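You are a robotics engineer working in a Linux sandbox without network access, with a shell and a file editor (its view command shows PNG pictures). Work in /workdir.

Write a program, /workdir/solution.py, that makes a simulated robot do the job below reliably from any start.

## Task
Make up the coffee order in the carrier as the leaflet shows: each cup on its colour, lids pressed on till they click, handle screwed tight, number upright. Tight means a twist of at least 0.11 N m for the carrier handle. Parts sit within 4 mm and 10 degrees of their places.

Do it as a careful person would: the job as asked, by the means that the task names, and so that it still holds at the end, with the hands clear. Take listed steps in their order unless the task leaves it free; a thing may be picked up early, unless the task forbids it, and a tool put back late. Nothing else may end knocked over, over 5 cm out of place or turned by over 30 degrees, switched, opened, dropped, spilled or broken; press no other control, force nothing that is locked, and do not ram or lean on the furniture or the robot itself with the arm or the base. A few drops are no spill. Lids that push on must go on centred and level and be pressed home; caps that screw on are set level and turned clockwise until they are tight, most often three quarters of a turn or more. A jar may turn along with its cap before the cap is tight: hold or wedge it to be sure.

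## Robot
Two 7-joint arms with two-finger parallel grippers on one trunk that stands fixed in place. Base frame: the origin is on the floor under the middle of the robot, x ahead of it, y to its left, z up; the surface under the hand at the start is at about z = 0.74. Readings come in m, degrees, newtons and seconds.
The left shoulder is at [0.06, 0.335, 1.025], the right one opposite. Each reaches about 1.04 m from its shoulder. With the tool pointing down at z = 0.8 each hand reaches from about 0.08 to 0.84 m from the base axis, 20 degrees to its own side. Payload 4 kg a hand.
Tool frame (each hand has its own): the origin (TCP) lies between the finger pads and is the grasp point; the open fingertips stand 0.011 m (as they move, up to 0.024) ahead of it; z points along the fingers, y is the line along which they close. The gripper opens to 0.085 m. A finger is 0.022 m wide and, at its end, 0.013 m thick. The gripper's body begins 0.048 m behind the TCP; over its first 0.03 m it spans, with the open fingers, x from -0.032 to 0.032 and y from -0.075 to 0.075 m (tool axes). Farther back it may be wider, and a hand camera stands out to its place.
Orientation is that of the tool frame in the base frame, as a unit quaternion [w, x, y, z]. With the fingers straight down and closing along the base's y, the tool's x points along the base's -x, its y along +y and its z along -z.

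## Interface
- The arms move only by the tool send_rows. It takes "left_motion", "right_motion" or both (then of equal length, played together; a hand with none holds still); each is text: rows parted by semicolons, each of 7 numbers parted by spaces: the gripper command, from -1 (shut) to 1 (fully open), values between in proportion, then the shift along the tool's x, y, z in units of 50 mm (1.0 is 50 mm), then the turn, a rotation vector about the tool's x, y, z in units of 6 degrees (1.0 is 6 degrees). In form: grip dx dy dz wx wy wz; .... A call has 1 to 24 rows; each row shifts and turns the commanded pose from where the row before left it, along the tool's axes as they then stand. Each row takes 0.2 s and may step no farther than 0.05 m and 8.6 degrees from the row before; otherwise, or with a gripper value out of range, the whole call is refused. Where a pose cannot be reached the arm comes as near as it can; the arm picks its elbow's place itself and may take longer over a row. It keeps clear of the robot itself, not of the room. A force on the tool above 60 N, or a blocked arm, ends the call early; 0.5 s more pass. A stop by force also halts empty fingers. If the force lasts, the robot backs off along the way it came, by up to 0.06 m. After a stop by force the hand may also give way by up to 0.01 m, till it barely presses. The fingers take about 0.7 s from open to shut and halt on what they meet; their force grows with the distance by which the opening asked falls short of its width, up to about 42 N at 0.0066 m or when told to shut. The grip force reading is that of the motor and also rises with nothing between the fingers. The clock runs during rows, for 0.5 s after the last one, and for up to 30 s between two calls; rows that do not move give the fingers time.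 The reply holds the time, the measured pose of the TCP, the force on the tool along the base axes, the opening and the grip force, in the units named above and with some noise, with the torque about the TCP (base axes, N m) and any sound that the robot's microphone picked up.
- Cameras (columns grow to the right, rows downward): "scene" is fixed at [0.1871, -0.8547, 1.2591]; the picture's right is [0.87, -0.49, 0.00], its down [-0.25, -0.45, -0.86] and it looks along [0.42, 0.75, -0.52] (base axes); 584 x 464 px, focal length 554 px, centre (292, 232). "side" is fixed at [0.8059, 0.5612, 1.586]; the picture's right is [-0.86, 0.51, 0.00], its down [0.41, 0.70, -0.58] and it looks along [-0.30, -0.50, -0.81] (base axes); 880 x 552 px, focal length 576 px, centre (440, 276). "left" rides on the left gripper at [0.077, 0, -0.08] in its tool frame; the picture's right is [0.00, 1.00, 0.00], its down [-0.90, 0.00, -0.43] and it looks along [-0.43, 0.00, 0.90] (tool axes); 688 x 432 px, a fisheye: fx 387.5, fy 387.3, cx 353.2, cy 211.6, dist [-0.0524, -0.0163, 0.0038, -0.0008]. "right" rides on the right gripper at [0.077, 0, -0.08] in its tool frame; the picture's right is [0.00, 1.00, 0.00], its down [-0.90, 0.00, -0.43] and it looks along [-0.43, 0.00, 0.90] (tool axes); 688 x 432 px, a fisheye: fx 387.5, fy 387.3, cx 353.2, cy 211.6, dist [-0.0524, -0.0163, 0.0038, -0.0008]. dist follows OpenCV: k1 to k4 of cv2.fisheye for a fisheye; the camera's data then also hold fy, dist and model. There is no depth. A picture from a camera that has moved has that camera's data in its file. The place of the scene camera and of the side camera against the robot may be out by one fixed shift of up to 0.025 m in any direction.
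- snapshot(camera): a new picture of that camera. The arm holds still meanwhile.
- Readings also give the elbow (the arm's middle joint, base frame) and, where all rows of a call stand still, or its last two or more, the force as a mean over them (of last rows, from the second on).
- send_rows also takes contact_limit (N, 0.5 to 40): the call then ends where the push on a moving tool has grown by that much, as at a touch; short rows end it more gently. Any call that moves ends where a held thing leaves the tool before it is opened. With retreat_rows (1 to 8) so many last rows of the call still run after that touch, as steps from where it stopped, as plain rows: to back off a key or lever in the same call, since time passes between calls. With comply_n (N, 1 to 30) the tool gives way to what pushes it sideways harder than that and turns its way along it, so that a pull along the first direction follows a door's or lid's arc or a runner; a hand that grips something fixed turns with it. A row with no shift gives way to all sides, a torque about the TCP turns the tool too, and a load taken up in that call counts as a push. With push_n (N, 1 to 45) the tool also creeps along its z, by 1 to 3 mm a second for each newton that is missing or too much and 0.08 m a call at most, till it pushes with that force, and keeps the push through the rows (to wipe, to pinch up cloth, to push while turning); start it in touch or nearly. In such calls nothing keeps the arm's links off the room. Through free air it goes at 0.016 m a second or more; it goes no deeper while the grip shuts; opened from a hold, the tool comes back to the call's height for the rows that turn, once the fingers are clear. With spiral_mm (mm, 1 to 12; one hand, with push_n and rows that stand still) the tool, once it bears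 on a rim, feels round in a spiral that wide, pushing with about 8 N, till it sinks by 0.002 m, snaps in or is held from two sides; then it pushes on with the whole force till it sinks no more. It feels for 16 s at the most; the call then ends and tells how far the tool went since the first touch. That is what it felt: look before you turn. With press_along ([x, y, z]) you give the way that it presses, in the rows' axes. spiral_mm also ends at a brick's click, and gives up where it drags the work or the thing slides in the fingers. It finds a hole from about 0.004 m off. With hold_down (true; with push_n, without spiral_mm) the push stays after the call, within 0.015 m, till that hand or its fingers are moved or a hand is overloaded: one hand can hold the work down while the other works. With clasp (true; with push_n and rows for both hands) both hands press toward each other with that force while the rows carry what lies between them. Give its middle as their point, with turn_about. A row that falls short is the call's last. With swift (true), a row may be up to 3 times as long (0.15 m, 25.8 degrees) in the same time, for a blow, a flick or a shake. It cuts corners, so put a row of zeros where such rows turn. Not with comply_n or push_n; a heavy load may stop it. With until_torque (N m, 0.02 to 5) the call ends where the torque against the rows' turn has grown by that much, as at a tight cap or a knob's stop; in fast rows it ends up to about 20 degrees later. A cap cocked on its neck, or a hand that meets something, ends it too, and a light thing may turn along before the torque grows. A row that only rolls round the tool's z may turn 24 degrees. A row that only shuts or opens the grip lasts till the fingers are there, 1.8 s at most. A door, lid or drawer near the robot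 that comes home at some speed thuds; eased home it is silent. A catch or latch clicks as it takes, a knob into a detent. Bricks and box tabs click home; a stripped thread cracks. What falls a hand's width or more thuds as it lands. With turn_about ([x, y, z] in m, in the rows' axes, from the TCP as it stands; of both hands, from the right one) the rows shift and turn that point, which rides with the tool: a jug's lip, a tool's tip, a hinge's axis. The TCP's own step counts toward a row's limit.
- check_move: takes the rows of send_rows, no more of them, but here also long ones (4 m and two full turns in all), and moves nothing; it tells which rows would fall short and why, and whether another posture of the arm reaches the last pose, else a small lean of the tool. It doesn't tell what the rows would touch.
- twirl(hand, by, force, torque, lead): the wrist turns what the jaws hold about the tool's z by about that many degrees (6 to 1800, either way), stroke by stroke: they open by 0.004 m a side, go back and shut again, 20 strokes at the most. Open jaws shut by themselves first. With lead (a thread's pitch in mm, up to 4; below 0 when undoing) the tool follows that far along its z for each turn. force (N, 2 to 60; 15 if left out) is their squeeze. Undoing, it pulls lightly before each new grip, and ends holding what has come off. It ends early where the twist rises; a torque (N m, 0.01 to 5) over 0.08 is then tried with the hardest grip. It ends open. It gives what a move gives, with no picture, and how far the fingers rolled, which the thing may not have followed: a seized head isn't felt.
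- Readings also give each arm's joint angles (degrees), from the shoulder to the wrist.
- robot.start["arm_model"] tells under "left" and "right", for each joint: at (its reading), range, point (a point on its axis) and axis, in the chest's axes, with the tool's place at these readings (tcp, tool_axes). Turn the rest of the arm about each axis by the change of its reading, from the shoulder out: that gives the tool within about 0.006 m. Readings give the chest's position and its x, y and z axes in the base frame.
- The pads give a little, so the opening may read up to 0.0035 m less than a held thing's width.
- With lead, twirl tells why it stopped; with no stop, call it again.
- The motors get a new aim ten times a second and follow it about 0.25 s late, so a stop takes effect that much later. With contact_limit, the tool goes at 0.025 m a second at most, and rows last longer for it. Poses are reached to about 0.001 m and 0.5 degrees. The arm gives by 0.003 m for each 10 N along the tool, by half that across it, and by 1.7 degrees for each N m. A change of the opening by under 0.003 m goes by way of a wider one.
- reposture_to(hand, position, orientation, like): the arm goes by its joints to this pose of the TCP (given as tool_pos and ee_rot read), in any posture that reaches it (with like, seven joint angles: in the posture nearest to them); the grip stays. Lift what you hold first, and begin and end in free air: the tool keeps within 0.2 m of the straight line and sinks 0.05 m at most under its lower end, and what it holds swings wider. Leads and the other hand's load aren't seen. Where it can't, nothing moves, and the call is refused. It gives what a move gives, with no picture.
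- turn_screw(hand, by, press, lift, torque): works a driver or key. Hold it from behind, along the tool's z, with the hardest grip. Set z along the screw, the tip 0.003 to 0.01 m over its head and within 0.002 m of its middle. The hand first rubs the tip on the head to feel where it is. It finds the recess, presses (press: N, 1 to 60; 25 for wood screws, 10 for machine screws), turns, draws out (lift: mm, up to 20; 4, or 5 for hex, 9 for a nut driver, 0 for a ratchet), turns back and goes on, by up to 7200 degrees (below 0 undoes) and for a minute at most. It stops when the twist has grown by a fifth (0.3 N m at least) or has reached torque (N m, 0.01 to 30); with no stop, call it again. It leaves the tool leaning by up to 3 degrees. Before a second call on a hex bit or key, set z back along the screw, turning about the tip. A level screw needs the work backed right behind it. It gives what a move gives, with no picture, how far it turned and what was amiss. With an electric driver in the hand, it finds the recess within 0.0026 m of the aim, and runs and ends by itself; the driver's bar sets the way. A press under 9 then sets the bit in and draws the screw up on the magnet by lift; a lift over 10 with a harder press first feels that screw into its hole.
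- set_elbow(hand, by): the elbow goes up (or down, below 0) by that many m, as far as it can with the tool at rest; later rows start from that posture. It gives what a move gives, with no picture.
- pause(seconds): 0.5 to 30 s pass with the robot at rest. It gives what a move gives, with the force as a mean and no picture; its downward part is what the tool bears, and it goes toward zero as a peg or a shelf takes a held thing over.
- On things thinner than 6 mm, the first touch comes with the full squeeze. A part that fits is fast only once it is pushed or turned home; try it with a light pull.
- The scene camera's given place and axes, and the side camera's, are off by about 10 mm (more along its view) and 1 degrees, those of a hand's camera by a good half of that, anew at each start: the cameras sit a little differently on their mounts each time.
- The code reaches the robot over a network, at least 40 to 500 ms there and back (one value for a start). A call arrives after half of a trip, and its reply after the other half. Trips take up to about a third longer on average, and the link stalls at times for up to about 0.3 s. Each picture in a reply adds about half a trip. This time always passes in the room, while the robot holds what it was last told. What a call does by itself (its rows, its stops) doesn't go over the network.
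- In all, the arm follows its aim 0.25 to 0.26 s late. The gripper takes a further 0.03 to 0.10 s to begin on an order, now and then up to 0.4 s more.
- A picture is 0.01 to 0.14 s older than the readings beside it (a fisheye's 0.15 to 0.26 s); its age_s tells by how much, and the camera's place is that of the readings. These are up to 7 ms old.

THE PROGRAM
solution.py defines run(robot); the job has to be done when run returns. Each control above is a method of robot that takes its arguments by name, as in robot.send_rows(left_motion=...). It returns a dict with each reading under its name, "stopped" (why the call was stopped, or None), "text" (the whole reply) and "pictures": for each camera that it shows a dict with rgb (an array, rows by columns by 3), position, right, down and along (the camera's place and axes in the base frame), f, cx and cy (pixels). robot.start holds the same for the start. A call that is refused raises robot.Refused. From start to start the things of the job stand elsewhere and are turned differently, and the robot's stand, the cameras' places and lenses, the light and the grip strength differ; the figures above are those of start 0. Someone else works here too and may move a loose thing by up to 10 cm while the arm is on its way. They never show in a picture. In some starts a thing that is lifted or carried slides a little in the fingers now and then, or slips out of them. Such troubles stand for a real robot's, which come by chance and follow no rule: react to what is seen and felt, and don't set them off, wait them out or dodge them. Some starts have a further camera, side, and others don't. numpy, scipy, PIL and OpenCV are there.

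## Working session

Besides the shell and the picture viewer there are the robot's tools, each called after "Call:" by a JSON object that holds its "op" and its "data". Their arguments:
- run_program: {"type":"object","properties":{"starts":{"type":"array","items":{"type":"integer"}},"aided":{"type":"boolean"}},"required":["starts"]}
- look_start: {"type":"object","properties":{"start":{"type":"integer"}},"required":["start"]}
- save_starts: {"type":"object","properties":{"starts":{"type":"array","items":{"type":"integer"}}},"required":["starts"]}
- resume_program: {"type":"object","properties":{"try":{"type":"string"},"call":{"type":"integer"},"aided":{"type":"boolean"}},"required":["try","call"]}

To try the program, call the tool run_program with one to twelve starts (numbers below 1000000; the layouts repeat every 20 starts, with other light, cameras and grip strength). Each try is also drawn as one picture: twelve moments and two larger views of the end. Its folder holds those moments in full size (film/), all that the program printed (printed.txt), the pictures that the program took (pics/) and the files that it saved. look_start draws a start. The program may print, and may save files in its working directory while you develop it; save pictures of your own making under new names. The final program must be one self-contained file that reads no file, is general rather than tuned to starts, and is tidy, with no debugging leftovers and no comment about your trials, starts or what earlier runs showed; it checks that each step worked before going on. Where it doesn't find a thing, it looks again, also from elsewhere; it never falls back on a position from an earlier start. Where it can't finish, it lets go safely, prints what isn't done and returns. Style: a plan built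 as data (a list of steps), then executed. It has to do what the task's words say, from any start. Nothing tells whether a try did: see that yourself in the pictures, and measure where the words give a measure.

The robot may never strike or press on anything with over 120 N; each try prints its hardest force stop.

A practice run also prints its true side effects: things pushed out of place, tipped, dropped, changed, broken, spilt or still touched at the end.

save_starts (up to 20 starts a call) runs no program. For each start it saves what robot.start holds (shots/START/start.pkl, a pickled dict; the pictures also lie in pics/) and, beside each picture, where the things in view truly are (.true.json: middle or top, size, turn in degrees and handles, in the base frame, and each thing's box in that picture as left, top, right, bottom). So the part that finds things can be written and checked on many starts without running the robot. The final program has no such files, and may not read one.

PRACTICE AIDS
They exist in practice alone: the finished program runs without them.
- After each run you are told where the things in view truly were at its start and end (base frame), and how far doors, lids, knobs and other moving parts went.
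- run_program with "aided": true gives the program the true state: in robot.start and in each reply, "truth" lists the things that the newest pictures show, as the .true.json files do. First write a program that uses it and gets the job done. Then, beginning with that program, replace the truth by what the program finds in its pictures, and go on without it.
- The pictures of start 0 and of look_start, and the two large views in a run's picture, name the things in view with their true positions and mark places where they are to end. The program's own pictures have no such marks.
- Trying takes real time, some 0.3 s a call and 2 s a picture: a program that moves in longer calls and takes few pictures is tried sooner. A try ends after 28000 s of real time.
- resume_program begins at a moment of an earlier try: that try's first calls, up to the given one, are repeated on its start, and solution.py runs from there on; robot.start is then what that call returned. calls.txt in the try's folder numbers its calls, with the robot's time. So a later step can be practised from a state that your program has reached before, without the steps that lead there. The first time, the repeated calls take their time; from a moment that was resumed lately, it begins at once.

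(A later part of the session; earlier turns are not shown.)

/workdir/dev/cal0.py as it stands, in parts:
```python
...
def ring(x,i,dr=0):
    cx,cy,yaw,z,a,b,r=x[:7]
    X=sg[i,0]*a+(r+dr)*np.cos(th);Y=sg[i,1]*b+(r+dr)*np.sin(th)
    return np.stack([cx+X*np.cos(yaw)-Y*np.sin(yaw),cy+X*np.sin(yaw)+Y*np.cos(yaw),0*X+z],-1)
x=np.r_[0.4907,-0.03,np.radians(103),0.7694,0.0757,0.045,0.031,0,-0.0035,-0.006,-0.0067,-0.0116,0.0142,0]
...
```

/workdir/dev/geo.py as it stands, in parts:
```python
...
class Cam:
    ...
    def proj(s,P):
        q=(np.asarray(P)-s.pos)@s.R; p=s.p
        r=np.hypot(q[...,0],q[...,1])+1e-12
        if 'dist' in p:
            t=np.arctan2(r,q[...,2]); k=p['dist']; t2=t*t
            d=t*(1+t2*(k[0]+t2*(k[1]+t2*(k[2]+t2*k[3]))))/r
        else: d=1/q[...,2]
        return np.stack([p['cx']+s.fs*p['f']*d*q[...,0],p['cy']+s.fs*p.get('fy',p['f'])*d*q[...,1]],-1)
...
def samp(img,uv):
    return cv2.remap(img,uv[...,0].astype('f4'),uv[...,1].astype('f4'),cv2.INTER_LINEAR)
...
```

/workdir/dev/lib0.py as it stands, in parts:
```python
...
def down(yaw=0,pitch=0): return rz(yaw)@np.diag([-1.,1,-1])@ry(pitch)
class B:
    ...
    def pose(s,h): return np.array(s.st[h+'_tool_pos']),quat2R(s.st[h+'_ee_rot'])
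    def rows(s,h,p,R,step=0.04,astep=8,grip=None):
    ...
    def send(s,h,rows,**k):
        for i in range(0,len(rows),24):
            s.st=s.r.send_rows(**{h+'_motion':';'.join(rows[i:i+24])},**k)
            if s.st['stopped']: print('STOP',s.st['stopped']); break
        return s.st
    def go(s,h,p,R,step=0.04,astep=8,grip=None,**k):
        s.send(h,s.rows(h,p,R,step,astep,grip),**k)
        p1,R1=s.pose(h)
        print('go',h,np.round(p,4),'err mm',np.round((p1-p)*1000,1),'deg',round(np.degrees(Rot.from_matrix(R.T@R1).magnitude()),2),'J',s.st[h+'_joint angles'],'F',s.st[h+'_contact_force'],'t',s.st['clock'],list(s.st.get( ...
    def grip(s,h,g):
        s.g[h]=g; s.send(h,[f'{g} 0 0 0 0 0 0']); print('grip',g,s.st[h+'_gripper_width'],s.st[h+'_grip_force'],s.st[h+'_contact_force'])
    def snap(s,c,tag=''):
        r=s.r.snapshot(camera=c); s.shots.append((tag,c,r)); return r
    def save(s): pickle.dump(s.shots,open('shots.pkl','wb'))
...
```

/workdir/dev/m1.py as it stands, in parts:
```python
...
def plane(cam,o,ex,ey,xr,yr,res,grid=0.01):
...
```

View /workdir/v/a.png

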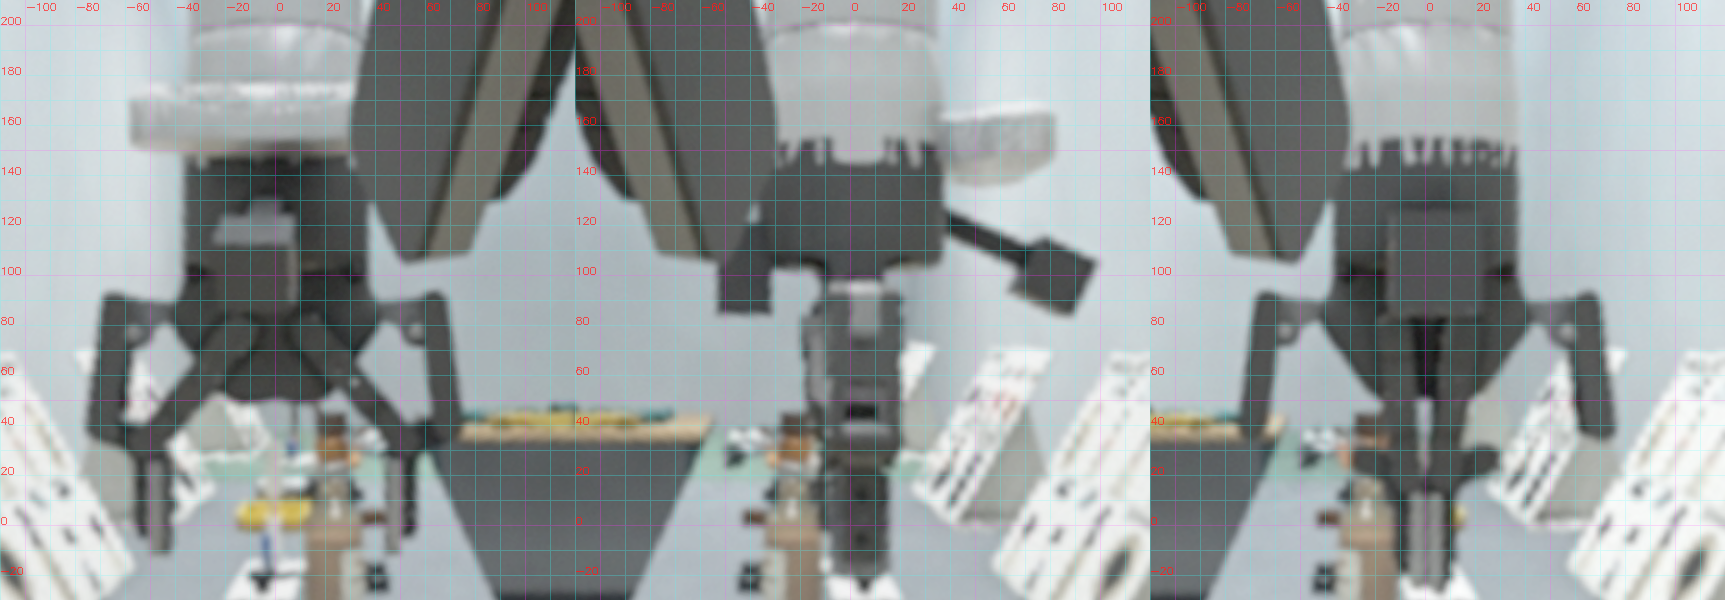

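```bash
cd /workdir/dev; cat >> cal0.py <<'E'
for cam in cams:
    A=[];b=[];rr=[]
    for c,i,m,nr,ok in obs:
        if c is cam:
            e=((cam.proj(ring(x,i))-m)*nr).sum(1); ok=ok&(abs(e)<1.5)
            s=np.linalg.lstsq(np.c_[nr,np.ones(len(nr))][ok],e[ok],rcond=None)[0]; rr.append(np.round(s,2))
    print(*rr)
print(np.round(x*1000,2))
E
python3 cal0.py | tail -10;  cat > m2.py <<'E'
from m1 import *
cams=[Cam(r['pictures'][c],x[7:]) for t,c,r in S if t.startswith('car')]
a=x[2]; ex=[np.cos(a),np.sin(a),0]; ey=[-np.sin(a),np.cos(a),0]
o=[plane(cams[i],[x[0],x[1],z],ex,ey,(-0.125,0.125),(-0.125,0.095),0.00028) for i,z in ((4,0.76),(6,0.76))]
cv2.imwrite('../v/a.png',np.hstack(o)[...,::-1])
E
python3 m2.py
```

```text
[-0.07  0.36 -0.24] [0.36 0.17 0.22] [ 0.3  -0.16 -0.02] [0.11 0.05 0.12]
[-0.21  0.1  -0.2 ] [-0.26 -0.16  0.27] [-0.12 -0.19  0.06] [-0.1   0.04  0.1 ]
[-0.16  0.3  -0.53] [ 0.16 -0.07  0.02] [-0.37 -0.34 -0.19] [-0.09  0.09 -0.  ]
[ 0.05  0.18 -0.05] [-0.08  0.15  0.24] [-0.01  0.09  0.27] [-0.09 -0.35 -0.3 ]
[-0.51  0.25 -0.32] [ 0.14 -1.04  0.18] [-0.45  0.12  0.21] [-0.03  0.2  -0.16]
[0.12 0.01 0.05] [-0.08 -1.13  0.17] [ 0.16 -0.15  0.33] [-0.01 -0.16 -0.28]
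[-0.14 -0.26 -0.53] [-0.11 -0.39  0.12] [-0.01 -0.14 -0.08] [-0.21 -0.16 -0.24]
[ 4.90940e+02 -2.99200e+01  1.80214e+03  7.68960e+02  7.36800e+01
  4.38600e+01  3.02500e+01 -1.62000e+00 -3.20000e+00  7.00000e-01
 -6.10000e+00 -6.13000e+00  8.51000e+00 -1.11000e+00]
```

View /workdir/v/a.png

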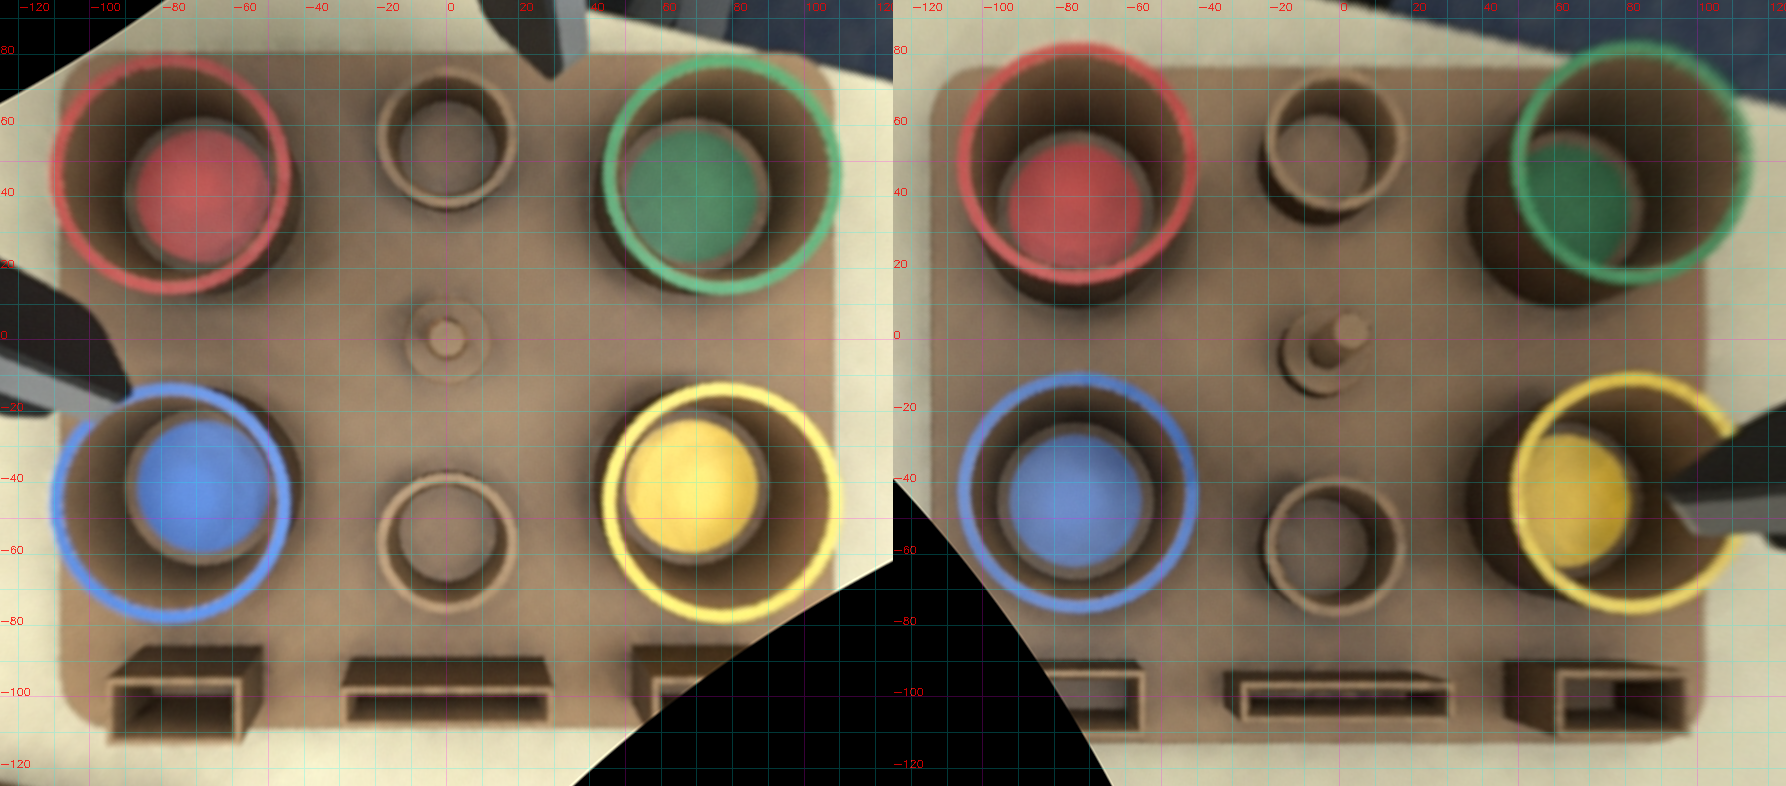

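```bash
cd /workdir/dev; cat > m3.py <<'E'
from m1 import *
cams=[Cam(r['pictures'][c],x[7:]) for t,c,r in S if t.startswith('car')]
a=x[2]; Rc=np.array([[np.cos(a),-np.sin(a),0],[np.sin(a),np.cos(a),0],[0,0,1]]); o=np.array([x[0],x[1],0])
th=np.linspace(0,2*np.pi,40,endpoint=False)
def circ(p): return np.stack([p[0]+p[3]*np.cos(th),p[1]+p[3]*np.sin(th),p[2]+0*th],-1),np.stack([np.cos(th),np.sin(th),0*th],-1)
def rect(p):
    P=[];N=[]
    for s in (1,-1):
        for t in np.linspace(-.8,.8,12): P.append([p[0]+t*p[3],p[1]+s*p[4],p[2]]);N.append([0,s,0])
        for t in np.linspace(-.4,.4,4): P.append([p[0]+s*p[3],p[1]+t*p[4],p[2]]);N.append([s,0,0])
    return np.array(P),np.array(N,float)
def fit(model,p,kind,cams=cams,Rc=Rc,o=o,srs=(3,3,2,2,1.5),minv=3):
    p=np.array(p)
    for sr in srs:
        obs=[]
        for cam in cams:
            P,N=model(p); P=P@Rc.T+o; T=np.cross(N,[0,0,1])@Rc.T; uv=cam.proj(P); t=cam.proj(P+1e-4*T)-uv; nr=np.stack([t[:,1],-t[:,0]],-1); nr/=np.linalg.norm(nr,axis=1)[:,None]
            of=np.arange(-sr-2,sr+2.01,0.25); pr=samp(cam.rgb.astype('f4').mean(2),uv[:,None]+of[None,:,None]*nr[:,None]); pr=ndi.gaussian_filter1d(pr,2,axis=1)
            rid=pr[:,8:-8]-(pr[:,:-16]+pr[:,16:])/2 if kind=='ridge' else abs(pr[:,6:-10]-pr[:,10:-6])
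            k=rid.argmax(1); ok=(rid.max(1)>minv)&(k>0)&(k<rid.shape[1]-1)
            obs.append((cam,uv+of[8:-8][k][:,None]*nr,nr,ok))
        r=least_squares(lambda p:np.concatenate([((c.proj(model(p)[0]@Rc.T+o)-m)*nr).sum(1)[ok] for c,m,nr,ok in obs]),p,loss='cauchy',f_scale=.5,x_scale=1e-3); p=r.x
    print(np.round(p*1000,1),len(r.fun),np.median(abs(r.fun)).round(2)); return p
if __name__=='__main__':
    fit(circ,[0,.056,.758,.0185],'ridge');fit(circ,[0,-.056,.758,.0185],'ridge')
    for z in (.764,.767):fit(circ,[0,0,z,.005],'edge')
    fit(circ,[0,0,.75,.0125],'edge')
    fit(rect,[0,-.1,.764,.028,.0045],'ridge');fit(rect,[.074,-.1,.764,.0175,.008],'ridge');fit(rect,[-.074,-.1,.764,.0175,.008],'ridge')
    fit(circ,[-.074,.044,.744,.02],'edge')
    fit(rect,[0,-.016,.744,.118,.103],'edge')
    fit(circ,[-.074,.044,.769,.0318],'edge');fit(circ,[-.074,.044,.769,.0285],'edge')
    out=[]
    def side(tag,k,c,xr,zr,res):
        r=[r for t,_,r in S if t==tag][k]; cam=Cam(r['pictures']['right'],x[7:]); d=np.array(c)-cam.pos[:2]; d/=np.linalg.norm(d)
        print(tag,'elev',np.degrees(np.arctan2(cam.pos[2]-.77,np.linalg.norm(np.array(c)-cam.pos[:2]))))
        out.append(plane(cam,[*c,.74],[d[1],-d[0],0],[0,0,1],xr,zr,res))
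    side('handle',2,(.513,-.255),(-.03,.03),(-.015,.135),.0002)
    side('lid',0,(.616,-.409),(-.045,.045),(-.07,.08),.0002)
    side('cups',1,(.428,.201),(-.045,.045),(-.03,.12),.0002)
    side('cups',1,(.508,.207),(-.03,.03),(-.05,.1),.0002)
    h=min(i.shape[0] for i in out); cv2.imwrite('../v/a.png',np.hstack([i[:h] for i in out])[...,::-1])
E
python3 m3.py
```

```text
[ -0.   57.8 756.9  18.4] 309 0.26
[-1.000e-01 -5.780e+01  7.565e+02  1.850e+01] 320 0.25
[ -0.    0.  766.9   4.5] 317 0.25
[ -0.    0.  766.9   4.5] 317 0.25
[0.000e+00 1.000e-01 7.497e+02 1.230e+01] 191 0.27
[ 1.000e-01 -1.007e+02  7.649e+02  2.820e+01  4.800e+00] 219 0.24
[  74.  -100.7  766.8   17.4    8.1] 174 0.24
[ -73.9 -101.5  766.7   17.4    9. ] 201 0.24
[-73.7  43.9 745.9  19.9] 206 0.26
[  0.  -14.9 743.2 118.1 103. ] 206 0.28
[-73.8  44.  768.8  32.1] 269 0.24
[-73.7  43.9 769.1  28.4] 268 0.24
handle elev 37.26400313706918
lid elev 25.45565822196925
cups elev 57.76519550159798
cups elev 54.616852787482664
```

View /workdir/v/a.png

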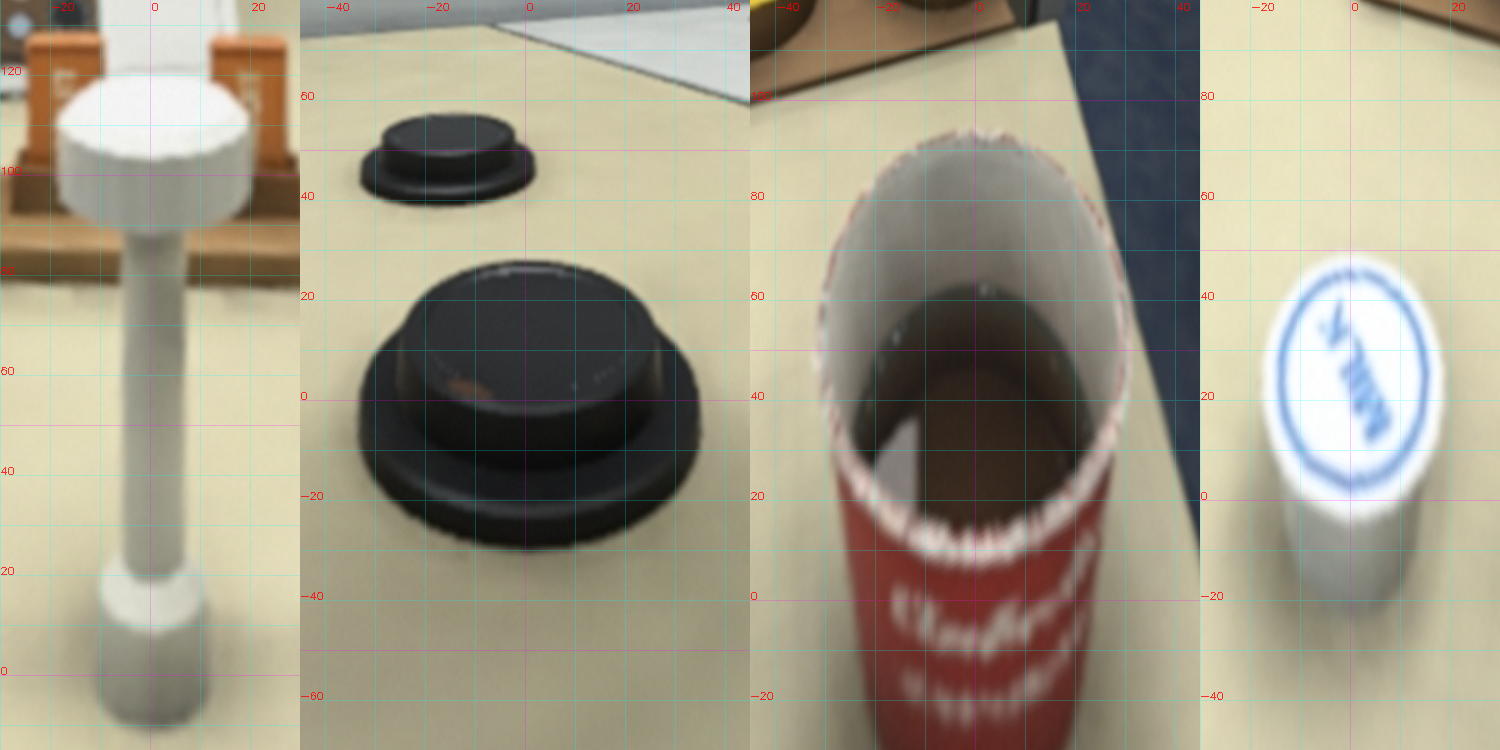

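```bash
cd /workdir; python3 - <<'E'
import cv2, numpy as np
ims=[cv2.resize(cv2.imread(f'shots/{i}/pics/000_{h}.png'),(378,238),interpolation=cv2.INTER_AREA) for i in range(20) for h in (('left',) if i%2 else ('right',))]
cv2.imwrite('v/a.png',np.vstack([np.hstack(ims[j*4:j*4+4]) for j in range(5)]))
import pickle
for i in range(20):
    s=pickle.load(open(f'shots/{i}/start.pkl','rb')); p=s['pictures']['left'];q=s['pictures']['right']; print(i,p['f'],p['cx'],p['cy'],p['dist'][0],q['f'],end=' | ')
E
```

```text
0 387.5 353.2 211.6 -0.0524 387.5 | 1 387.5 353.2 211.6 -0.0524 387.5 | 2 387.5 353.2 211.6 -0.0524 387.5 | 3 387.5 353.2 211.6 -0.0524 387.5 | 4 387.5 353.2 211.6 -0.0524 387.5 | 5 387.5 353.2 211.6 -0.0524 387.5 | 6 387.5 353.2 211.6 -0.0524 387.5 | 7 387.5 353.2 211.6 -0.0524 387.5 | 8 387.5 353.2 211.6 -0.0524 387.5 | 9 387.5 353.2 211.6 -0.0524 387.5 | 10 387.5 353.2 211.6 -0.0524 387.5 | 11 387.5 353.2 211.6 -0.0524 387.5 | 12 387.5 353.2 211.6 -0.0524 387.5 | 13 387.5 353.2 211.6 -0.0524 387.5 | 14 387.5 353.2 211.6 -0.0524 387.5 | 15 387.5 353.2 211.6 -0.0524 387.5 | 16 387.5 353.2 211.6 -0.0524 387.5 | 17 387.5 353.2 211.6 -0.0524 387.5 | 18 387.5 353.2 211.6 -0.0524 387.5 | 19 387.5 353.2 211.6 -0.0524 387.5 | 
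```

View /workdir/v/a.png

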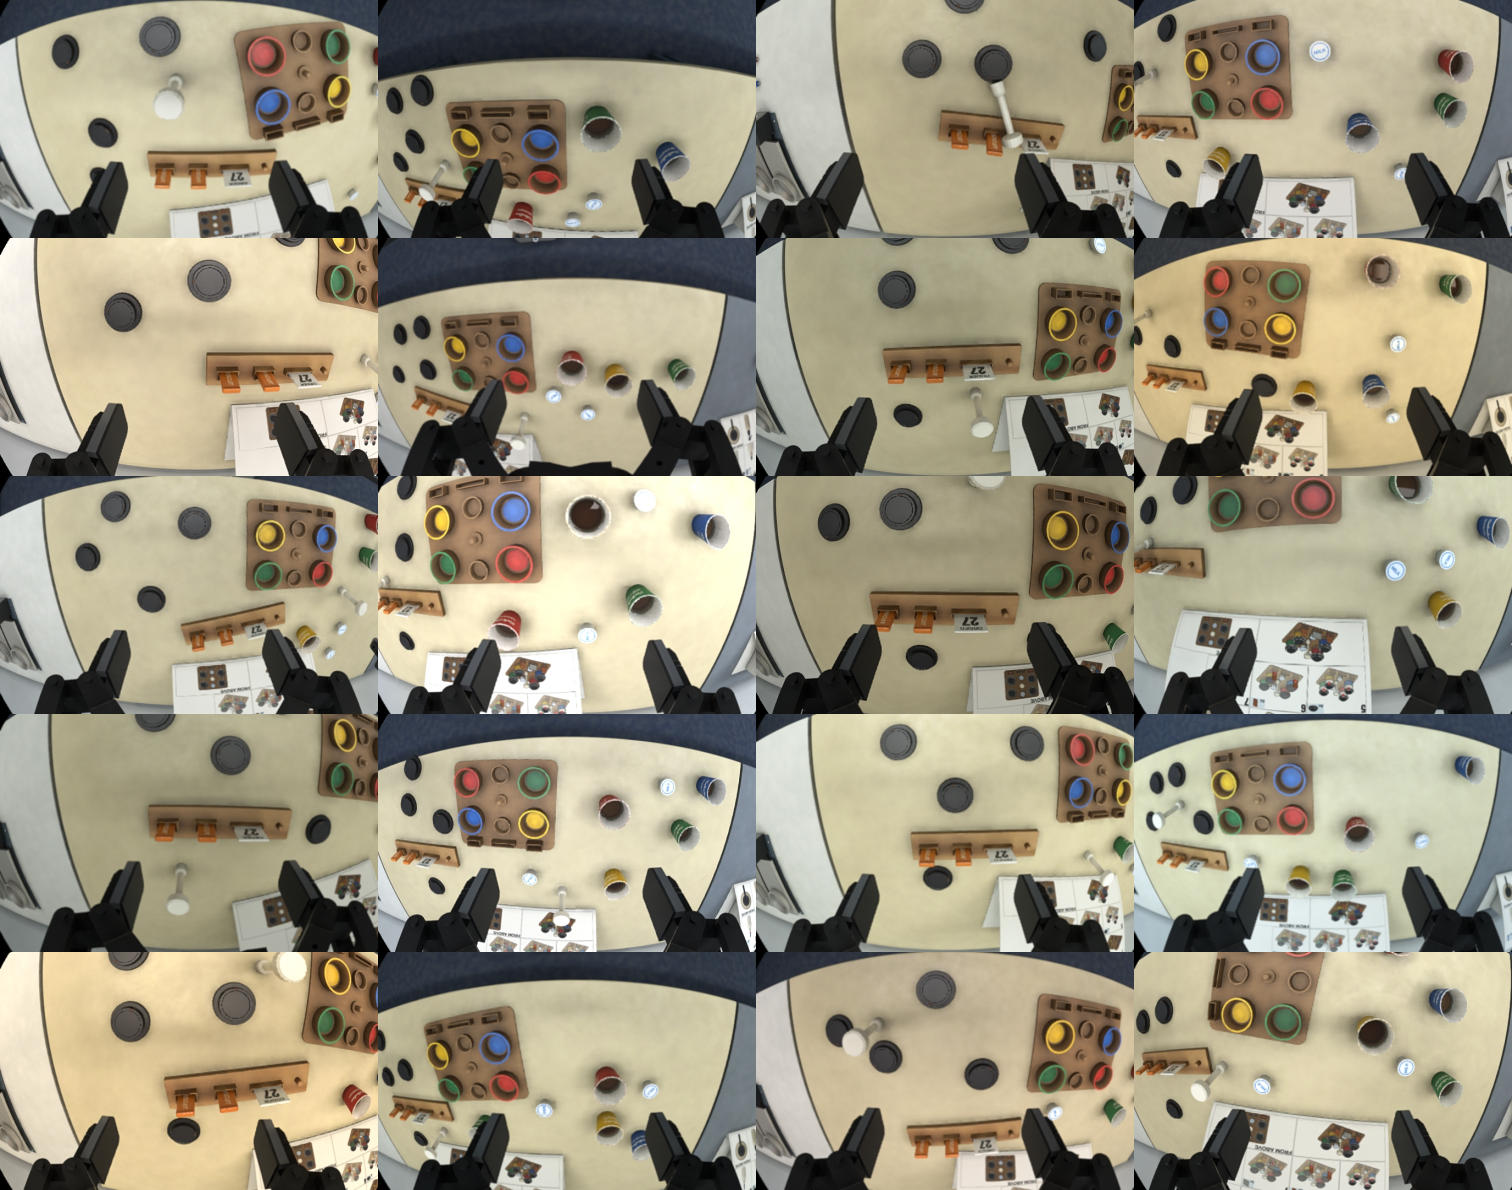

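```bash
cd /workdir; cat >> dev/lib0.py <<'E'
    def fine(s,h,p,R,tol=0.0005):
        s.go(h,p,R)
        for i in range(4):
            p1,R1=s.pose(h)
            if np.linalg.norm(p1-p)<tol: break
            s.send(h,s.rows(h,p,R))
        print('  fine',i,np.round((s.pose(h)[0]-p)*1000,1))
    def show(s,h,tag=''):
        t=s.st['text']; print(tag,'|',' | '.join(l for l in t.split('\n') if not l.startswith(('chest','left' if h=='right' else 'right')) and 'elbow' not in l and 'joint' not in l))
    def truth(s,name,c='side'):
        r=s.snap(c,'truth'); print('TRUTH',[(t['centre'],t['yaw'],t['tilt'],t['foot_top_z']) for t in r['truth'] if name in t['name']])
E
cat dev/lib0.py > solution.py; cat >> solution.py <<'E'
def run(robot):
    b=B(robot); h='right'
    b.go('left',[0.35,0.45,1.05],down(60))
    R=down(-90)
    b.go(h,[0.513,-0.255,0.92],R,grip=0.6)
    b.fine(h,[0.513,-0.255,0.855],R); b.grip(h,-1); b.snap(h,'held'); b.show(h,'gripped')
    b.go(h,[0.513,-0.255,0.90],R); b.truth('handle')
    R=down(-60)
    P=np.array([0.4909,-0.0299,0.90]); b.go(h,P,R); P[2]=0.888; b.fine(h,P,R); b.snap(h,'over'); b.truth('handle')
    b.send(h,['-1 0 0 0.1 0 0 0']*6,contact_limit=4); b.show(h,'down'); b.truth('handle',h)
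    b.send(h,['-1 0 0 0 0 0 0']*6,push_n=6); b.show(h,'push')
    for i in range(8):
        b.send(h,['-1 0 0 0 0 0 0.8']*6,push_n=6,until_torque=0.15); b.show(h,'turn')
        if b.st['stopped']: break
    b.truth('carrier')
    b.grip(h,0.5); b.show(h,'open'); b.truth('carrier')
    b.save()
E
```

```text
(no output)
```

Call:
{"op": "run_program", "data": {"starts": [0], "aided": true}}

```text
start 0: the program ran to its end; ended at 43 s after 30 calls; force stops 0; side effects: none; picture: runs/004_start0/film.png
truly, at the start (base frame, m): cup carrier middle [0.506, -0.026, 0.754], turned 103.0 degrees; red espresso cup middle [0.428, 0.201, 0.771], turned -167.0 degrees; green espresso cup middle [0.576, 0.294, 0.771], turned -146.0 degrees; blue espresso cup middle [0.458, 0.308, 0.771], turned -167.0 degrees; yellow espresso cup middle [0.723, 0.374, 0.771], turned -81.0 degrees; milk portion middle [0.508, 0.207, 0.753], turned -25.0 degrees; wrapped biscuit middle [0.685, -0.218, 0.784], turned -90.0 degrees; milk portion middle [0.854, 0.284, 0.753], turned -169.0 degrees; wrapped biscuit middle [0.685, -0.283, 0.784], turned -90.0 degrees; number tag middle [0.685, -0.146, 0.784], turned -90.0 degrees; espresso lid middle [0.445, -0.465, 0.748], turned 127.0 degrees; espresso lid middle [0.741, -0.444, 0.748], turned 50.0 degrees; espresso lid middle [0.439, -0.279, 0.748], turned 72.0 degrees; espresso lid middle [0.616, -0.409, 0.748], turned -145.0 degrees; carrier handle middle [0.513, -0.255, 0.797], turned 66.0 degrees; wooden caddy middle [0.685, -0.188, 0.755], turned -90.0 degrees
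truly, at the end (base frame, m): cup carrier middle [0.506, -0.025, 0.754], turned 103.0 degrees; red espresso cup middle [0.428, 0.201, 0.771], turned -167.0 degrees; green espresso cup middle [0.576, 0.294, 0.771], turned -146.0 degrees; blue espresso cup middle [0.458, 0.308, 0.771], turned -167.0 degrees; yellow espresso cup middle [0.723, 0.374, 0.771], turned -81.0 degrees; milk portion middle [0.508, 0.207, 0.753], turned -25.0 degrees; wrapped biscuit middle [0.685, -0.218, 0.784], turned -90.0 degrees; milk portion middle [0.854, 0.284, 0.753], turned -169.0 degrees; wrapped biscuit middle [0.685, -0.283, 0.784], turned -90.0 degrees; number tag middle [0.685, -0.146, 0.784], turned -90.0 degrees; espresso lid middle [0.445, -0.465, 0.748], turned 127.0 degrees; espresso lid middle [0.741, -0.444, 0.748], turned 50.0 degrees; espresso lid middle [0.439, -0.279, 0.748], turned 72.0 degrees; espresso lid middle [0.616, -0.409, 0.748], turned -145.0 degrees; carrier handle middle [0.492, -0.029, 0.813], turned -134.0 degrees; wooden caddy middle [0.685, -0.188, 0.755], turned -90.0 degrees
right_gripper_width: 0.0381 | right_grip_force: 41.3
turn | clock: 26.2 | right_tool_pos: [0.4912, -0.0289, 0.8721] | right_ee_rot: [0.001, 0.699, 0.715, 0.0] | right_contact_force: [-0.5, -0.2, 6.2] | right_moment: [-0.11, 0.45, -0.01] | right_gripper_width: 0.0381 | right_grip_force: 41.4
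turn | clock: 28.2 | right_tool_pos: [0.4913, -0.0288, 0.872] | right_ee_rot: [0.001, 0.855, 0.518, 0.002] | right_contact_force: [0.5, -1.6, 4.3] | right_moment: [0.07, 0.28, -0.01] | right_gripper_width: 0.0381 | right_grip_force: 41.9
turn | clock: 30.2 | right_tool_pos: [0.4915, -0.0289, 0.8718] | right_ee_rot: [0.0, 0.957, 0.289, 0.003] | right_contact_force: [-0.4, -0.7, 5.5] | right_moment: [-0.05, 0.1, 0.0] | right_gripper_width: 0.0381 | right_grip_force: 40.9
turn | clock: 32.2 | right_tool_pos: [0.4915, -0.0289, 0.8717] | right_ee_rot: [0.001, 0.999, 0.04, 0.003] | right_contact_force: [-0.8, -1.5, 6.3] | right_moment: [-0.11, 0.05, 0.02] | right_gripper_width: 0.0381 | right_grip_force: 41.1
turn | clock: 34.2 | right_tool_pos: [0.4914, -0.029, 0.8716] | right_ee_rot: [0.001, 0.978, -0.207, 0.004] | right_contact_force: [-0.4, -0.6, 5.1] | right_moment: [-0.28, 0.2, 0.02] | right_gripper_width: 0.0381 | right_grip_force: 41.2
turn | clock: 36.1 | right_tool_pos: [0.4914, -0.029, 0.8714] | right_ee_rot: [0.001, 0.895, -0.445, 0.004] | right_contact_force: [-1.5, -0.8, 4.7] | right_moment: [-0.27, 0.18, 0.01] | right_gripper_width: 0.0381 | right_grip_force: 41.9
turn | clock: 38.1 | right_tool_pos: [0.4914, -0.0291, 0.8712] | right_ee_rot: [0.0, 0.756, -0.654, 0.002] | right_contact_force: [-0.1, -1.0, 6.0] | right_moment: [-0.23, 0.22, -0.02] | right_gripper_width: 0.0381 | right_grip_force: 42.0
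turn | clock: 40.3 | right_tool_pos: [0.4913, -0.0292, 0.8714] | right_ee_rot: [0.003, -0.57, 0.822, -0.001] | right_contact_force: [-0.6, -0.7, 4.5] | right_moment: [0.1, 0.23, 0.03] | right_gripper_width: 0.0381 | right_grip_force: 41.6
TRUTH [([0.506, -0.025, 0.754], 103.0, 0, [0.74, 0.769]), ([0.492, -0.029, 0.813], -134.0, 0, [0.756, 0.871])]
grip 0.5 0.0639 0.0 [0.3, -0.5, 0.3]
open | clock: 42.3 | right_tool_pos: [0.4914, -0.0292, 0.8713] | right_ee_rot: [0.003, -0.57, 0.822, -0.001] | right_contact_force: [0.3, -0.5, 0.3] | right_mean force: [-0.12, 0.27, 0.1] | right_moment: [0.01, -0.01, 0.01] | right_gripper_width: 0.0639 | right_grip_force: 0.0
TRUTH [([0.506, -0.025, 0.754], 103.0, 0, [0.74, 0.769]), ([0.492, -0.029, 0.813], -134.0, 0, [0.756, 0.871])]
```

```bash
cd /workdir; cat $(ls -d runs/* | tail -1)/printed.txt | sed 's/right_//g' | cut -c1-420
```

```text
go left [0.35 0.45 1.05] err mm [-0.1 -1.2  0.5] deg 0.28 J [-28.8, 1.7, -6.4, 104.2, 0.1, 74.2, 142.2] F [-1.2, -0.2, 0.4] t 2.8 []
go right [ 0.513 -0.255  0.92 ] err mm [0.  0.8 0.1] deg 0.49 J [-10.6, 31.2, -30.3, 93.9, 17.4, 60.0, 64.7] F [-0.3, -0.7, 0.9] t 5.9 []
go right [ 0.513 -0.255  0.855] err mm [ 0.1 -1.1 -0.2] deg 0.47 J [-8.8, 36.2, -27.5, 99.4, 21.4, 49.4, 62.0] F [0.0, 0.4, -0.2] t 7.1 []
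  fine 1 [ 0.4  0.2 -0.2]
grip -1 0.0381 41.5 [0.3, 0.1, 0.1]
gripped | clock: 10.2 | tool_pos: [0.5133, -0.2546, 0.8552] | ee_rot: [-0.001, 0.708, 0.706, 0.0] | contact_force: [0.3, 0.1, 0.1] | mean force: [0.09, 0.18, 0.23] | moment: [0.01, -0.04, -0.03] | gripper_width: 0.0381 | grip_force: 41.5
go right [ 0.513 -0.255  0.9  ] err mm [-1.2 -0.6  0.1] deg 0.2 J [-10.3, 32.4, -29.6, 96.1, 18.4, 56.5, 64.1] F [-0.8, 1.1, -0.1] t 11.8 []
TRUTH [([0.512, -0.256, 0.842], 66.0, 0, [0.784, 0.9])]
go right [ 0.4909 -0.0299  0.9   ] err mm [-0.4 -0.6 -0.6] deg 0.3 J [15.1, 41.6, -35.1, 81.8, 25.2, 64.6, 65.8] F [0.1, -0.1, -0.4] t 14.2 []
go right [ 0.4909 -0.0299  0.888 ] err mm [-0.5 -0.1  0.9] deg 0.28 J [15.2, 42.2, -34.8, 82.8, 25.7, 62.9, 65.5] F [-0.1, -0.4, 0.5] t 15.2 []
  fine 3 [-0.1  0.6 -0.1]
TRUTH [([0.491, -0.03, 0.83], 97.0, 0, [0.772, 0.888])]
STOP stopped in row 5 (right hand): the force on the tool changed by as much as was asked; the commanded pose now lies on the row's line, as far along as the tool got
down | clock: 21.8 | tool_pos: [0.4911, -0.0289, 0.8723] | ee_rot: [0.002, 0.499, 0.866, 0.0] | contact_force: [0.5, -0.1, -0.3] | moment: [0.01, 0.16, -0.02] | gripper_width: 0.0381 | grip_force: 41.2 | stopped in row 5 (right hand): the force on the tool changed by as much as was asked; the commanded pose now lies on the row's line, as far along as the tool got
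TRUTH [([0.491, -0.029, 0.815], 97.0, 0, [0.757, 0.872])]
push | clock: 24.3 | tool_pos: [0.4911, -0.0288, 0.8723] | ee_rot: [0.001, 0.499, 0.866, -0.001] | contact_force: [-0.3, -2.3, 6.0] | mean force: [-0.66, -0.95, 5.18] | moment: [-0.06, 0.21, 0.01] | gripper_width: 0.0381 | grip_force: 41.3
turn | clock: 26.2 | tool_pos: [0.4912, -0.0289, 0.8721] | ee_rot: [0.001, 0.699, 0.715, 0.0] | contact_force: [-0.5, -0.2, 6.2] | moment: [-0.11, 0.45, -0.01] | gripper_width: 0.0381 | grip_force: 41.4
turn | clock: 28.2 | tool_pos: [0.4913, -0.0288, 0.872] | ee_rot: [0.001, 0.855, 0.518, 0.002] | contact_force: [0.5, -1.6, 4.3] | moment: [0.07, 0.28, -0.01] | gripper_width: 0.0381 | grip_force: 41.9
turn | clock: 30.2 | tool_pos: [0.4915, -0.0289, 0.8718] | ee_rot: [0.0, 0.957, 0.289, 0.003] | contact_force: [-0.4, -0.7, 5.5] | moment: [-0.05, 0.1, 0.0] | gripper_width: 0.0381 | grip_force: 40.9
turn | clock: 32.2 | tool_pos: [0.4915, -0.0289, 0.8717] | ee_rot: [0.001, 0.999, 0.04, 0.003] | contact_force: [-0.8, -1.5, 6.3] | moment: [-0.11, 0.05, 0.02] | gripper_width: 0.0381 | grip_force: 41.1
turn | clock: 34.2 | tool_pos: [0.4914, -0.029, 0.8716] | ee_rot: [0.001, 0.978, -0.207, 0.004] | contact_force: [-0.4, -0.6, 5.1] | moment: [-0.28, 0.2, 0.02] | gripper_width: 0.0381 | grip_force: 41.2
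turn | clock: 36.1 | tool_pos: [0.4914, -0.029, 0.8714] | ee_rot: [0.001, 0.895, -0.445, 0.004] | contact_force: [-1.5, -0.8, 4.7] | moment: [-0.27, 0.18, 0.01] | gripper_width: 0.0381 | grip_force: 41.9
turn | clock: 38.1 | tool_pos: [0.4914, -0.0291, 0.8712] | ee_rot: [0.0, 0.756, -0.654, 0.002] | contact_force: [-0.1, -1.0, 6.0] | moment: [-0.23, 0.22, -0.02] | gripper_width: 0.0381 | grip_force: 42.0
turn | clock: 40.3 | tool_pos: [0.4913, -0.0292, 0.8714] | ee_rot: [0.003, -0.57, 0.822, -0.001] | contact_force: [-0.6, -0.7, 4.5] | moment: [0.1, 0.23, 0.03] | gripper_width: 0.0381 | grip_force: 41.6
TRUTH [([0.506, -0.025, 0.754], 103.0, 0, [0.74, 0.769]), ([0.492, -0.029, 0.813], -134.0, 0, [0.756, 0.871])]
grip 0.5 0.0639 0.0 [0.3, -0.5, 0.3]
open | clock: 42.3 | tool_pos: [0.4914, -0.0292, 0.8713] | ee_rot: [0.003, -0.57, 0.822, -0.001] | contact_force: [0.3, -0.5, 0.3] | mean force: [-0.12, 0.27, 0.1] | moment: [0.01, -0.01, 0.01] | gripper_width: 0.0639 | grip_force: 0.0
TRUTH [([0.506, -0.025, 0.754], 103.0, 0, [0.74, 0.769]), ([0.492, -0.029, 0.813], -134.0, 0, [0.756, 0.871])]
```

```bash
cd /workdir; tail -3 runs/004_start0/calls.txt; cat dev/lib0.py > solution.py; cat >> solution.py <<'E'
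def run(robot):
    b=B(robot); h='right'
    b.send(h,['0.5 0 0 0 0 0 -4']*4); b.g[h]=0.5
    for i in range(3):
        b.st=robot.twirl(hand=h,by=900,force=25,torque=0.15,lead=1.5); b.show(h,'twirl'); print(b.st[h+'_joint angles'],[k for k in b.st if not k.startswith(('left','right'))])
        b.truth('carrier')
        if 'twist' in b.st['text']: break
    b.save()
E
```

```text
28 40.5 s snapshot
29 42.3 s send_rows
30 42.6 s snapshot
```

Call:
{"op": "resume_program", "data": {"try": "004_start0", "call": 29, "aided": true}}

```text
start 0: the program ran to its end; ended at 119 s after 3 calls; force stops 0; side effects: none; picture: runs/005_start0/film.png
truly, at the start (base frame, m): cup carrier middle [0.506, -0.026, 0.754], turned 103.0 degrees; red espresso cup middle [0.428, 0.201, 0.771], turned -167.0 degrees; green espresso cup middle [0.576, 0.294, 0.771], turned -146.0 degrees; blue espresso cup middle [0.458, 0.308, 0.771], turned -167.0 degrees; yellow espresso cup middle [0.723, 0.374, 0.771], turned -81.0 degrees; milk portion middle [0.508, 0.207, 0.753], turned -25.0 degrees; wrapped biscuit middle [0.685, -0.218, 0.784], turned -90.0 degrees; milk portion middle [0.854, 0.284, 0.753], turned -169.0 degrees; wrapped biscuit middle [0.685, -0.283, 0.784], turned -90.0 degrees; number tag middle [0.685, -0.146, 0.784], turned -90.0 degrees; espresso lid middle [0.445, -0.465, 0.748], turned 127.0 degrees; espresso lid middle [0.741, -0.444, 0.748], turned 50.0 degrees; espresso lid middle [0.439, -0.279, 0.748], turned 72.0 degrees; espresso lid middle [0.616, -0.409, 0.748], turned -145.0 degrees; carrier handle middle [0.513, -0.255, 0.797], turned 66.0 degrees; wooden caddy middle [0.685, -0.188, 0.755], turned -90.0 degrees
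truly, at the end (base frame, m): cup carrier middle [0.504, -0.027, 0.754], turned 101.0 degrees; red espresso cup middle [0.428, 0.201, 0.771], turned -167.0 degrees; green espresso cup middle [0.576, 0.294, 0.771], turned -146.0 degrees; blue espresso cup middle [0.458, 0.308, 0.771], turned -167.0 degrees; yellow espresso cup middle [0.723, 0.374, 0.771], turned -81.0 degrees; milk portion middle [0.508, 0.207, 0.753], turned -25.0 degrees; wrapped biscuit middle [0.685, -0.218, 0.784], turned -90.0 degrees; milk portion middle [0.854, 0.284, 0.753], turned -169.0 degrees; wrapped biscuit middle [0.685, -0.283, 0.784], turned -90.0 degrees; number tag middle [0.685, -0.146, 0.784], turned -90.0 degrees; espresso lid middle [0.445, -0.465, 0.748], turned 127.0 degrees; espresso lid middle [0.741, -0.444, 0.748], turned 50.0 degrees; espresso lid middle [0.439, -0.279, 0.748], turned 72.0 degrees; espresso lid middle [0.616, -0.409, 0.748], turned -145.0 degrees; carrier handle middle [0.49, -0.029, 0.809], turned 101.0 degrees; wooden caddy middle [0.685, -0.188, 0.755], turned -90.0 degrees
twirl | clock: 118.2 | right_tool_pos: [0.4892, -0.0287, 0.8639] | right_ee_rot: [-0.003, 0.776, -0.631, 0.002] | right_contact_force: [-0.7, 1.1, -0.5] | right_mean force: [-0.01, -0.1, 0.21] | right_moment: [-0.01, -0.01, 0.0] | right_gripper_width: 0.0552 | right_grip_force: 0.1 | fingers rolled: 832.0 | strokes: 7 | stopped: the twist at the wrist rose to the torque asked for
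[46.6, 39.5, 19.4, 86.5, -14.6, 56.1, -101.4] ['stopped', 'text', 'clock', 'chest position', 'chest axes', 'fingers rolled', 'strokes', 'truth', 'pictures']
TRUTH [([0.504, -0.027, 0.754], 101.0, 0, [0.74, 0.769]), ([0.49, -0.029, 0.809], 101.0, 0, [0.751, 0.866])]
```

```bash
cd /workdir; cat dev/lib0.py > solution.py; cat >> solution.py <<'E'
def run(robot):
    b=B(robot); h='right'
    def st(tag): 
        s=b.st; p,R=b.pose(h); print(tag,s['clock'],p,'yaw',round(np.degrees(np.arctan2(-R[0,1],R[1,1])),1),'J7',s[h+'_joint angles'][6],'F',s[h+'_contact_force'],'M',s[h+'_moment'],s[h+'_gripper_width'],s[h+'_grip_force'],s['stopped'],[l for l in s['text'].split('\n') if not l.startswith(('left','right','chest','clock','stopped'))])
    P=np.array([0.4909,-0.0299,0.8713])
    for k in range(3):
        b.send(h,['0.25 0 0 0 0 0 -4']*(8 if k==0 else 12)); st('back')
        p,R=b.pose(h); P[2]=p[2]; b.g[h]=0.25; b.send(h,b.rows(h,P,R)); 
        b.grip(h,-0.2); st('grip')
        b.send(h,['-0.2 0 0 0 0 0 4']*(12 if k<2 else 9),push_n=8,until_torque=0.12); st('turn')
        if b.st['stopped'] or k==2: break
        b.grip(h,0.25)
    b.truth('carrier')
    for k in range(30):
        b.send(h,['-0.2 0 0 0 0 0 0.5']*2,push_n=8); st('slow')
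        if abs(b.st[h+'_moment'][2])>0.6: break
    b.grip(h,0.25)
    b.truth('carrier')
E
```

```text
(no output)
```

Call:
{"op": "resume_program", "data": {"try": "004_start0", "call": 29, "aided": true}}

```text
start 0: the program ran to its end; ended at 107 s after 42 calls; force stops 1, the hardest at 60 N; side effects: none; picture: runs/006_start0/film.png
truly, at the start (base frame, m): cup carrier middle [0.506, -0.026, 0.754], turned 103.0 degrees; red espresso cup middle [0.428, 0.201, 0.771], turned -167.0 degrees; green espresso cup middle [0.576, 0.294, 0.771], turned -146.0 degrees; blue espresso cup middle [0.458, 0.308, 0.771], turned -167.0 degrees; yellow espresso cup middle [0.723, 0.374, 0.771], turned -81.0 degrees; milk portion middle [0.508, 0.207, 0.753], turned -25.0 degrees; wrapped biscuit middle [0.685, -0.218, 0.784], turned -90.0 degrees; milk portion middle [0.854, 0.284, 0.753], turned -169.0 degrees; wrapped biscuit middle [0.685, -0.283, 0.784], turned -90.0 degrees; number tag middle [0.685, -0.146, 0.784], turned -90.0 degrees; espresso lid middle [0.445, -0.465, 0.748], turned 127.0 degrees; espresso lid middle [0.741, -0.444, 0.748], turned 50.0 degrees; espresso lid middle [0.439, -0.279, 0.748], turned 72.0 degrees; espresso lid middle [0.616, -0.409, 0.748], turned -145.0 degrees; carrier handle middle [0.513, -0.255, 0.797], turned 66.0 degrees; wooden caddy middle [0.685, -0.188, 0.755], turned -90.0 degrees
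truly, at the end (base frame, m): cup carrier middle [0.505, -0.028, 0.754], turned 103.0 degrees; red espresso cup middle [0.428, 0.201, 0.771], turned -167.0 degrees; green espresso cup middle [0.576, 0.294, 0.771], turned -146.0 degrees; blue espresso cup middle [0.458, 0.308, 0.771], turned -167.0 degrees; yellow espresso cup middle [0.723, 0.374, 0.771], turned -81.0 degrees; milk portion middle [0.508, 0.207, 0.753], turned -25.0 degrees; wrapped biscuit middle [0.685, -0.218, 0.784], turned -90.0 degrees; milk portion middle [0.854, 0.284, 0.753], turned -169.0 degrees; wrapped biscuit middle [0.685, -0.283, 0.784], turned -90.0 degrees; number tag middle [0.685, -0.146, 0.784], turned -90.0 degrees; espresso lid middle [0.445, -0.465, 0.748], turned 127.0 degrees; espresso lid middle [0.741, -0.444, 0.748], turned 50.0 degrees; espresso lid middle [0.439, -0.279, 0.748], turned 72.0 degrees; espresso lid middle [0.616, -0.409, 0.748], turned -145.0 degrees; carrier handle middle [0.491, -0.032, 0.81], turned 22.0 degrees; wooden caddy middle [0.685, -0.188, 0.755], turned -90.0 degrees
so far: 1, the hardest at 60 N']
slow 91.4 [ 0.4932 -0.0317  0.8361] yaw -11.5 J7 -176.5 F [-0.5, 0.4, 0.2] M [0.06, -0.03, 0.03] 0.0403 16.3 None ['stops so far: 1, the hardest at 60 N']
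slow 92.4 [ 0.4932 -0.0317  0.8361] yaw -11.5 J7 -176.5 F [0.1, -0.1, 0.2] M [0.02, 0.05, -0.07] 0.0403 16.4 None ['stops so far: 1, the hardest at 60 N']
slow 93.4 [ 0.4932 -0.0317  0.836 ] yaw -11.5 J7 -176.5 F [0.1, 0.1, 0.1] M [0.08, 0.03, -0.02] 0.0403 16.6 None ['stops so far: 1, the hardest at 60 N']
slow 94.4 [ 0.4932 -0.0317  0.836 ] yaw -11.5 J7 -176.5 F [0.3, -0.4, 0.3] M [0.01, 0.05, 0.01] 0.0403 17.0 None ['stops so far: 1, the hardest at 60 N']
slow 95.3 [ 0.4932 -0.0317  0.8361] yaw -11.5 J7 -176.5 F [0.0, 0.1, -0.8] M [0.02, -0.01, 0.01] 0.0403 16.3 None ['stops so far: 1, the hardest at 60 N']
slow 96.3 [ 0.4932 -0.0317  0.836 ] yaw -11.5 J7 -176.5 F [0.2, -0.3, 0.7] M [0.02, 0.01, -0.02] 0.0403 16.8 None ['stops so far: 1, the hardest at 60 N']
slow 97.3 [ 0.4932 -0.0317  0.836 ] yaw -11.5 J7 -176.5 F [-0.7, -0.1, 0.4] M [0.02, -0.01, 0.0] 0.0403 17.3 None ['stops so far: 1, the hardest at 60 N']
slow 98.3 [ 0.4932 -0.0317  0.836 ] yaw -11.5 J7 -176.5 F [0.3, 0.4, 0.5] M [0.06, 0.02, -0.02] 0.0403 17.2 None ['stops so far: 1, the hardest at 60 N']
slow 99.3 [ 0.4932 -0.0317  0.8361] yaw -11.5 J7 -176.5 F [0.6, 0.3, 0.2] M [0.03, 0.01, -0.02] 0.0403 16.8 None ['stops so far: 1, the hardest at 60 N']
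slow 100.3 [ 0.4932 -0.0317  0.836 ] yaw -11.5 J7 -176.5 F [0.4, -0.2, -0.8] M [0.03, 0.03, 0.0] 0.0403 16.5 None ['stops so far: 1, the hardest at 60 N']
slow 101.3 [ 0.4932 -0.0317  0.836 ] yaw -11.5 J7 -176.5 F [1.2, 0.8, -0.1] M [0.06, 0.03, 0.03] 0.0403 16.8 None ['stops so far: 1, the hardest at 60 N']
slow 102.3 [ 0.4932 -0.0317  0.836 ] yaw -11.5 J7 -176.5 F [0.7, 0.1, 0.5] M [-0.03, 0.01, 0.01] 0.0403 16.6 None ['stops so far: 1, the hardest at 60 N']
slow 103.3 [ 0.4932 -0.0317  0.836 ] yaw -11.5 J7 -176.5 F [-0.1, 1.0, 0.0] M [0.05, 0.0, 0.01] 0.0403 16.8 None ['stops so far: 1, the hardest at 60 N']
slow 104.3 [ 0.4932 -0.0317  0.836 ] yaw -11.5 J7 -176.5 F [0.2, 0.4, 0.4] M [0.03, 0.05, 0.01] 0.0403 17.0 None ['stops so far: 1, the hardest at 60 N']
slow 105.3 [ 0.4932 -0.0317  0.836 ] yaw -11.5 J7 -176.5 F [0.5, -0.7, -0.2] M [0.06, 0.02, -0.02] 0.0403 16.8 None ['stops so far: 1, the hardest at 60 N']
grip 0.25 0.0532 0.1 [0.1, 0.7, -0.1]
TRUTH [([0.505, -0.028, 0.754], 103.0, 0, [0.74, 0.769]), ([0.491, -0.032, 0.81], 22.0, 0, [0.753, 0.868])]
```

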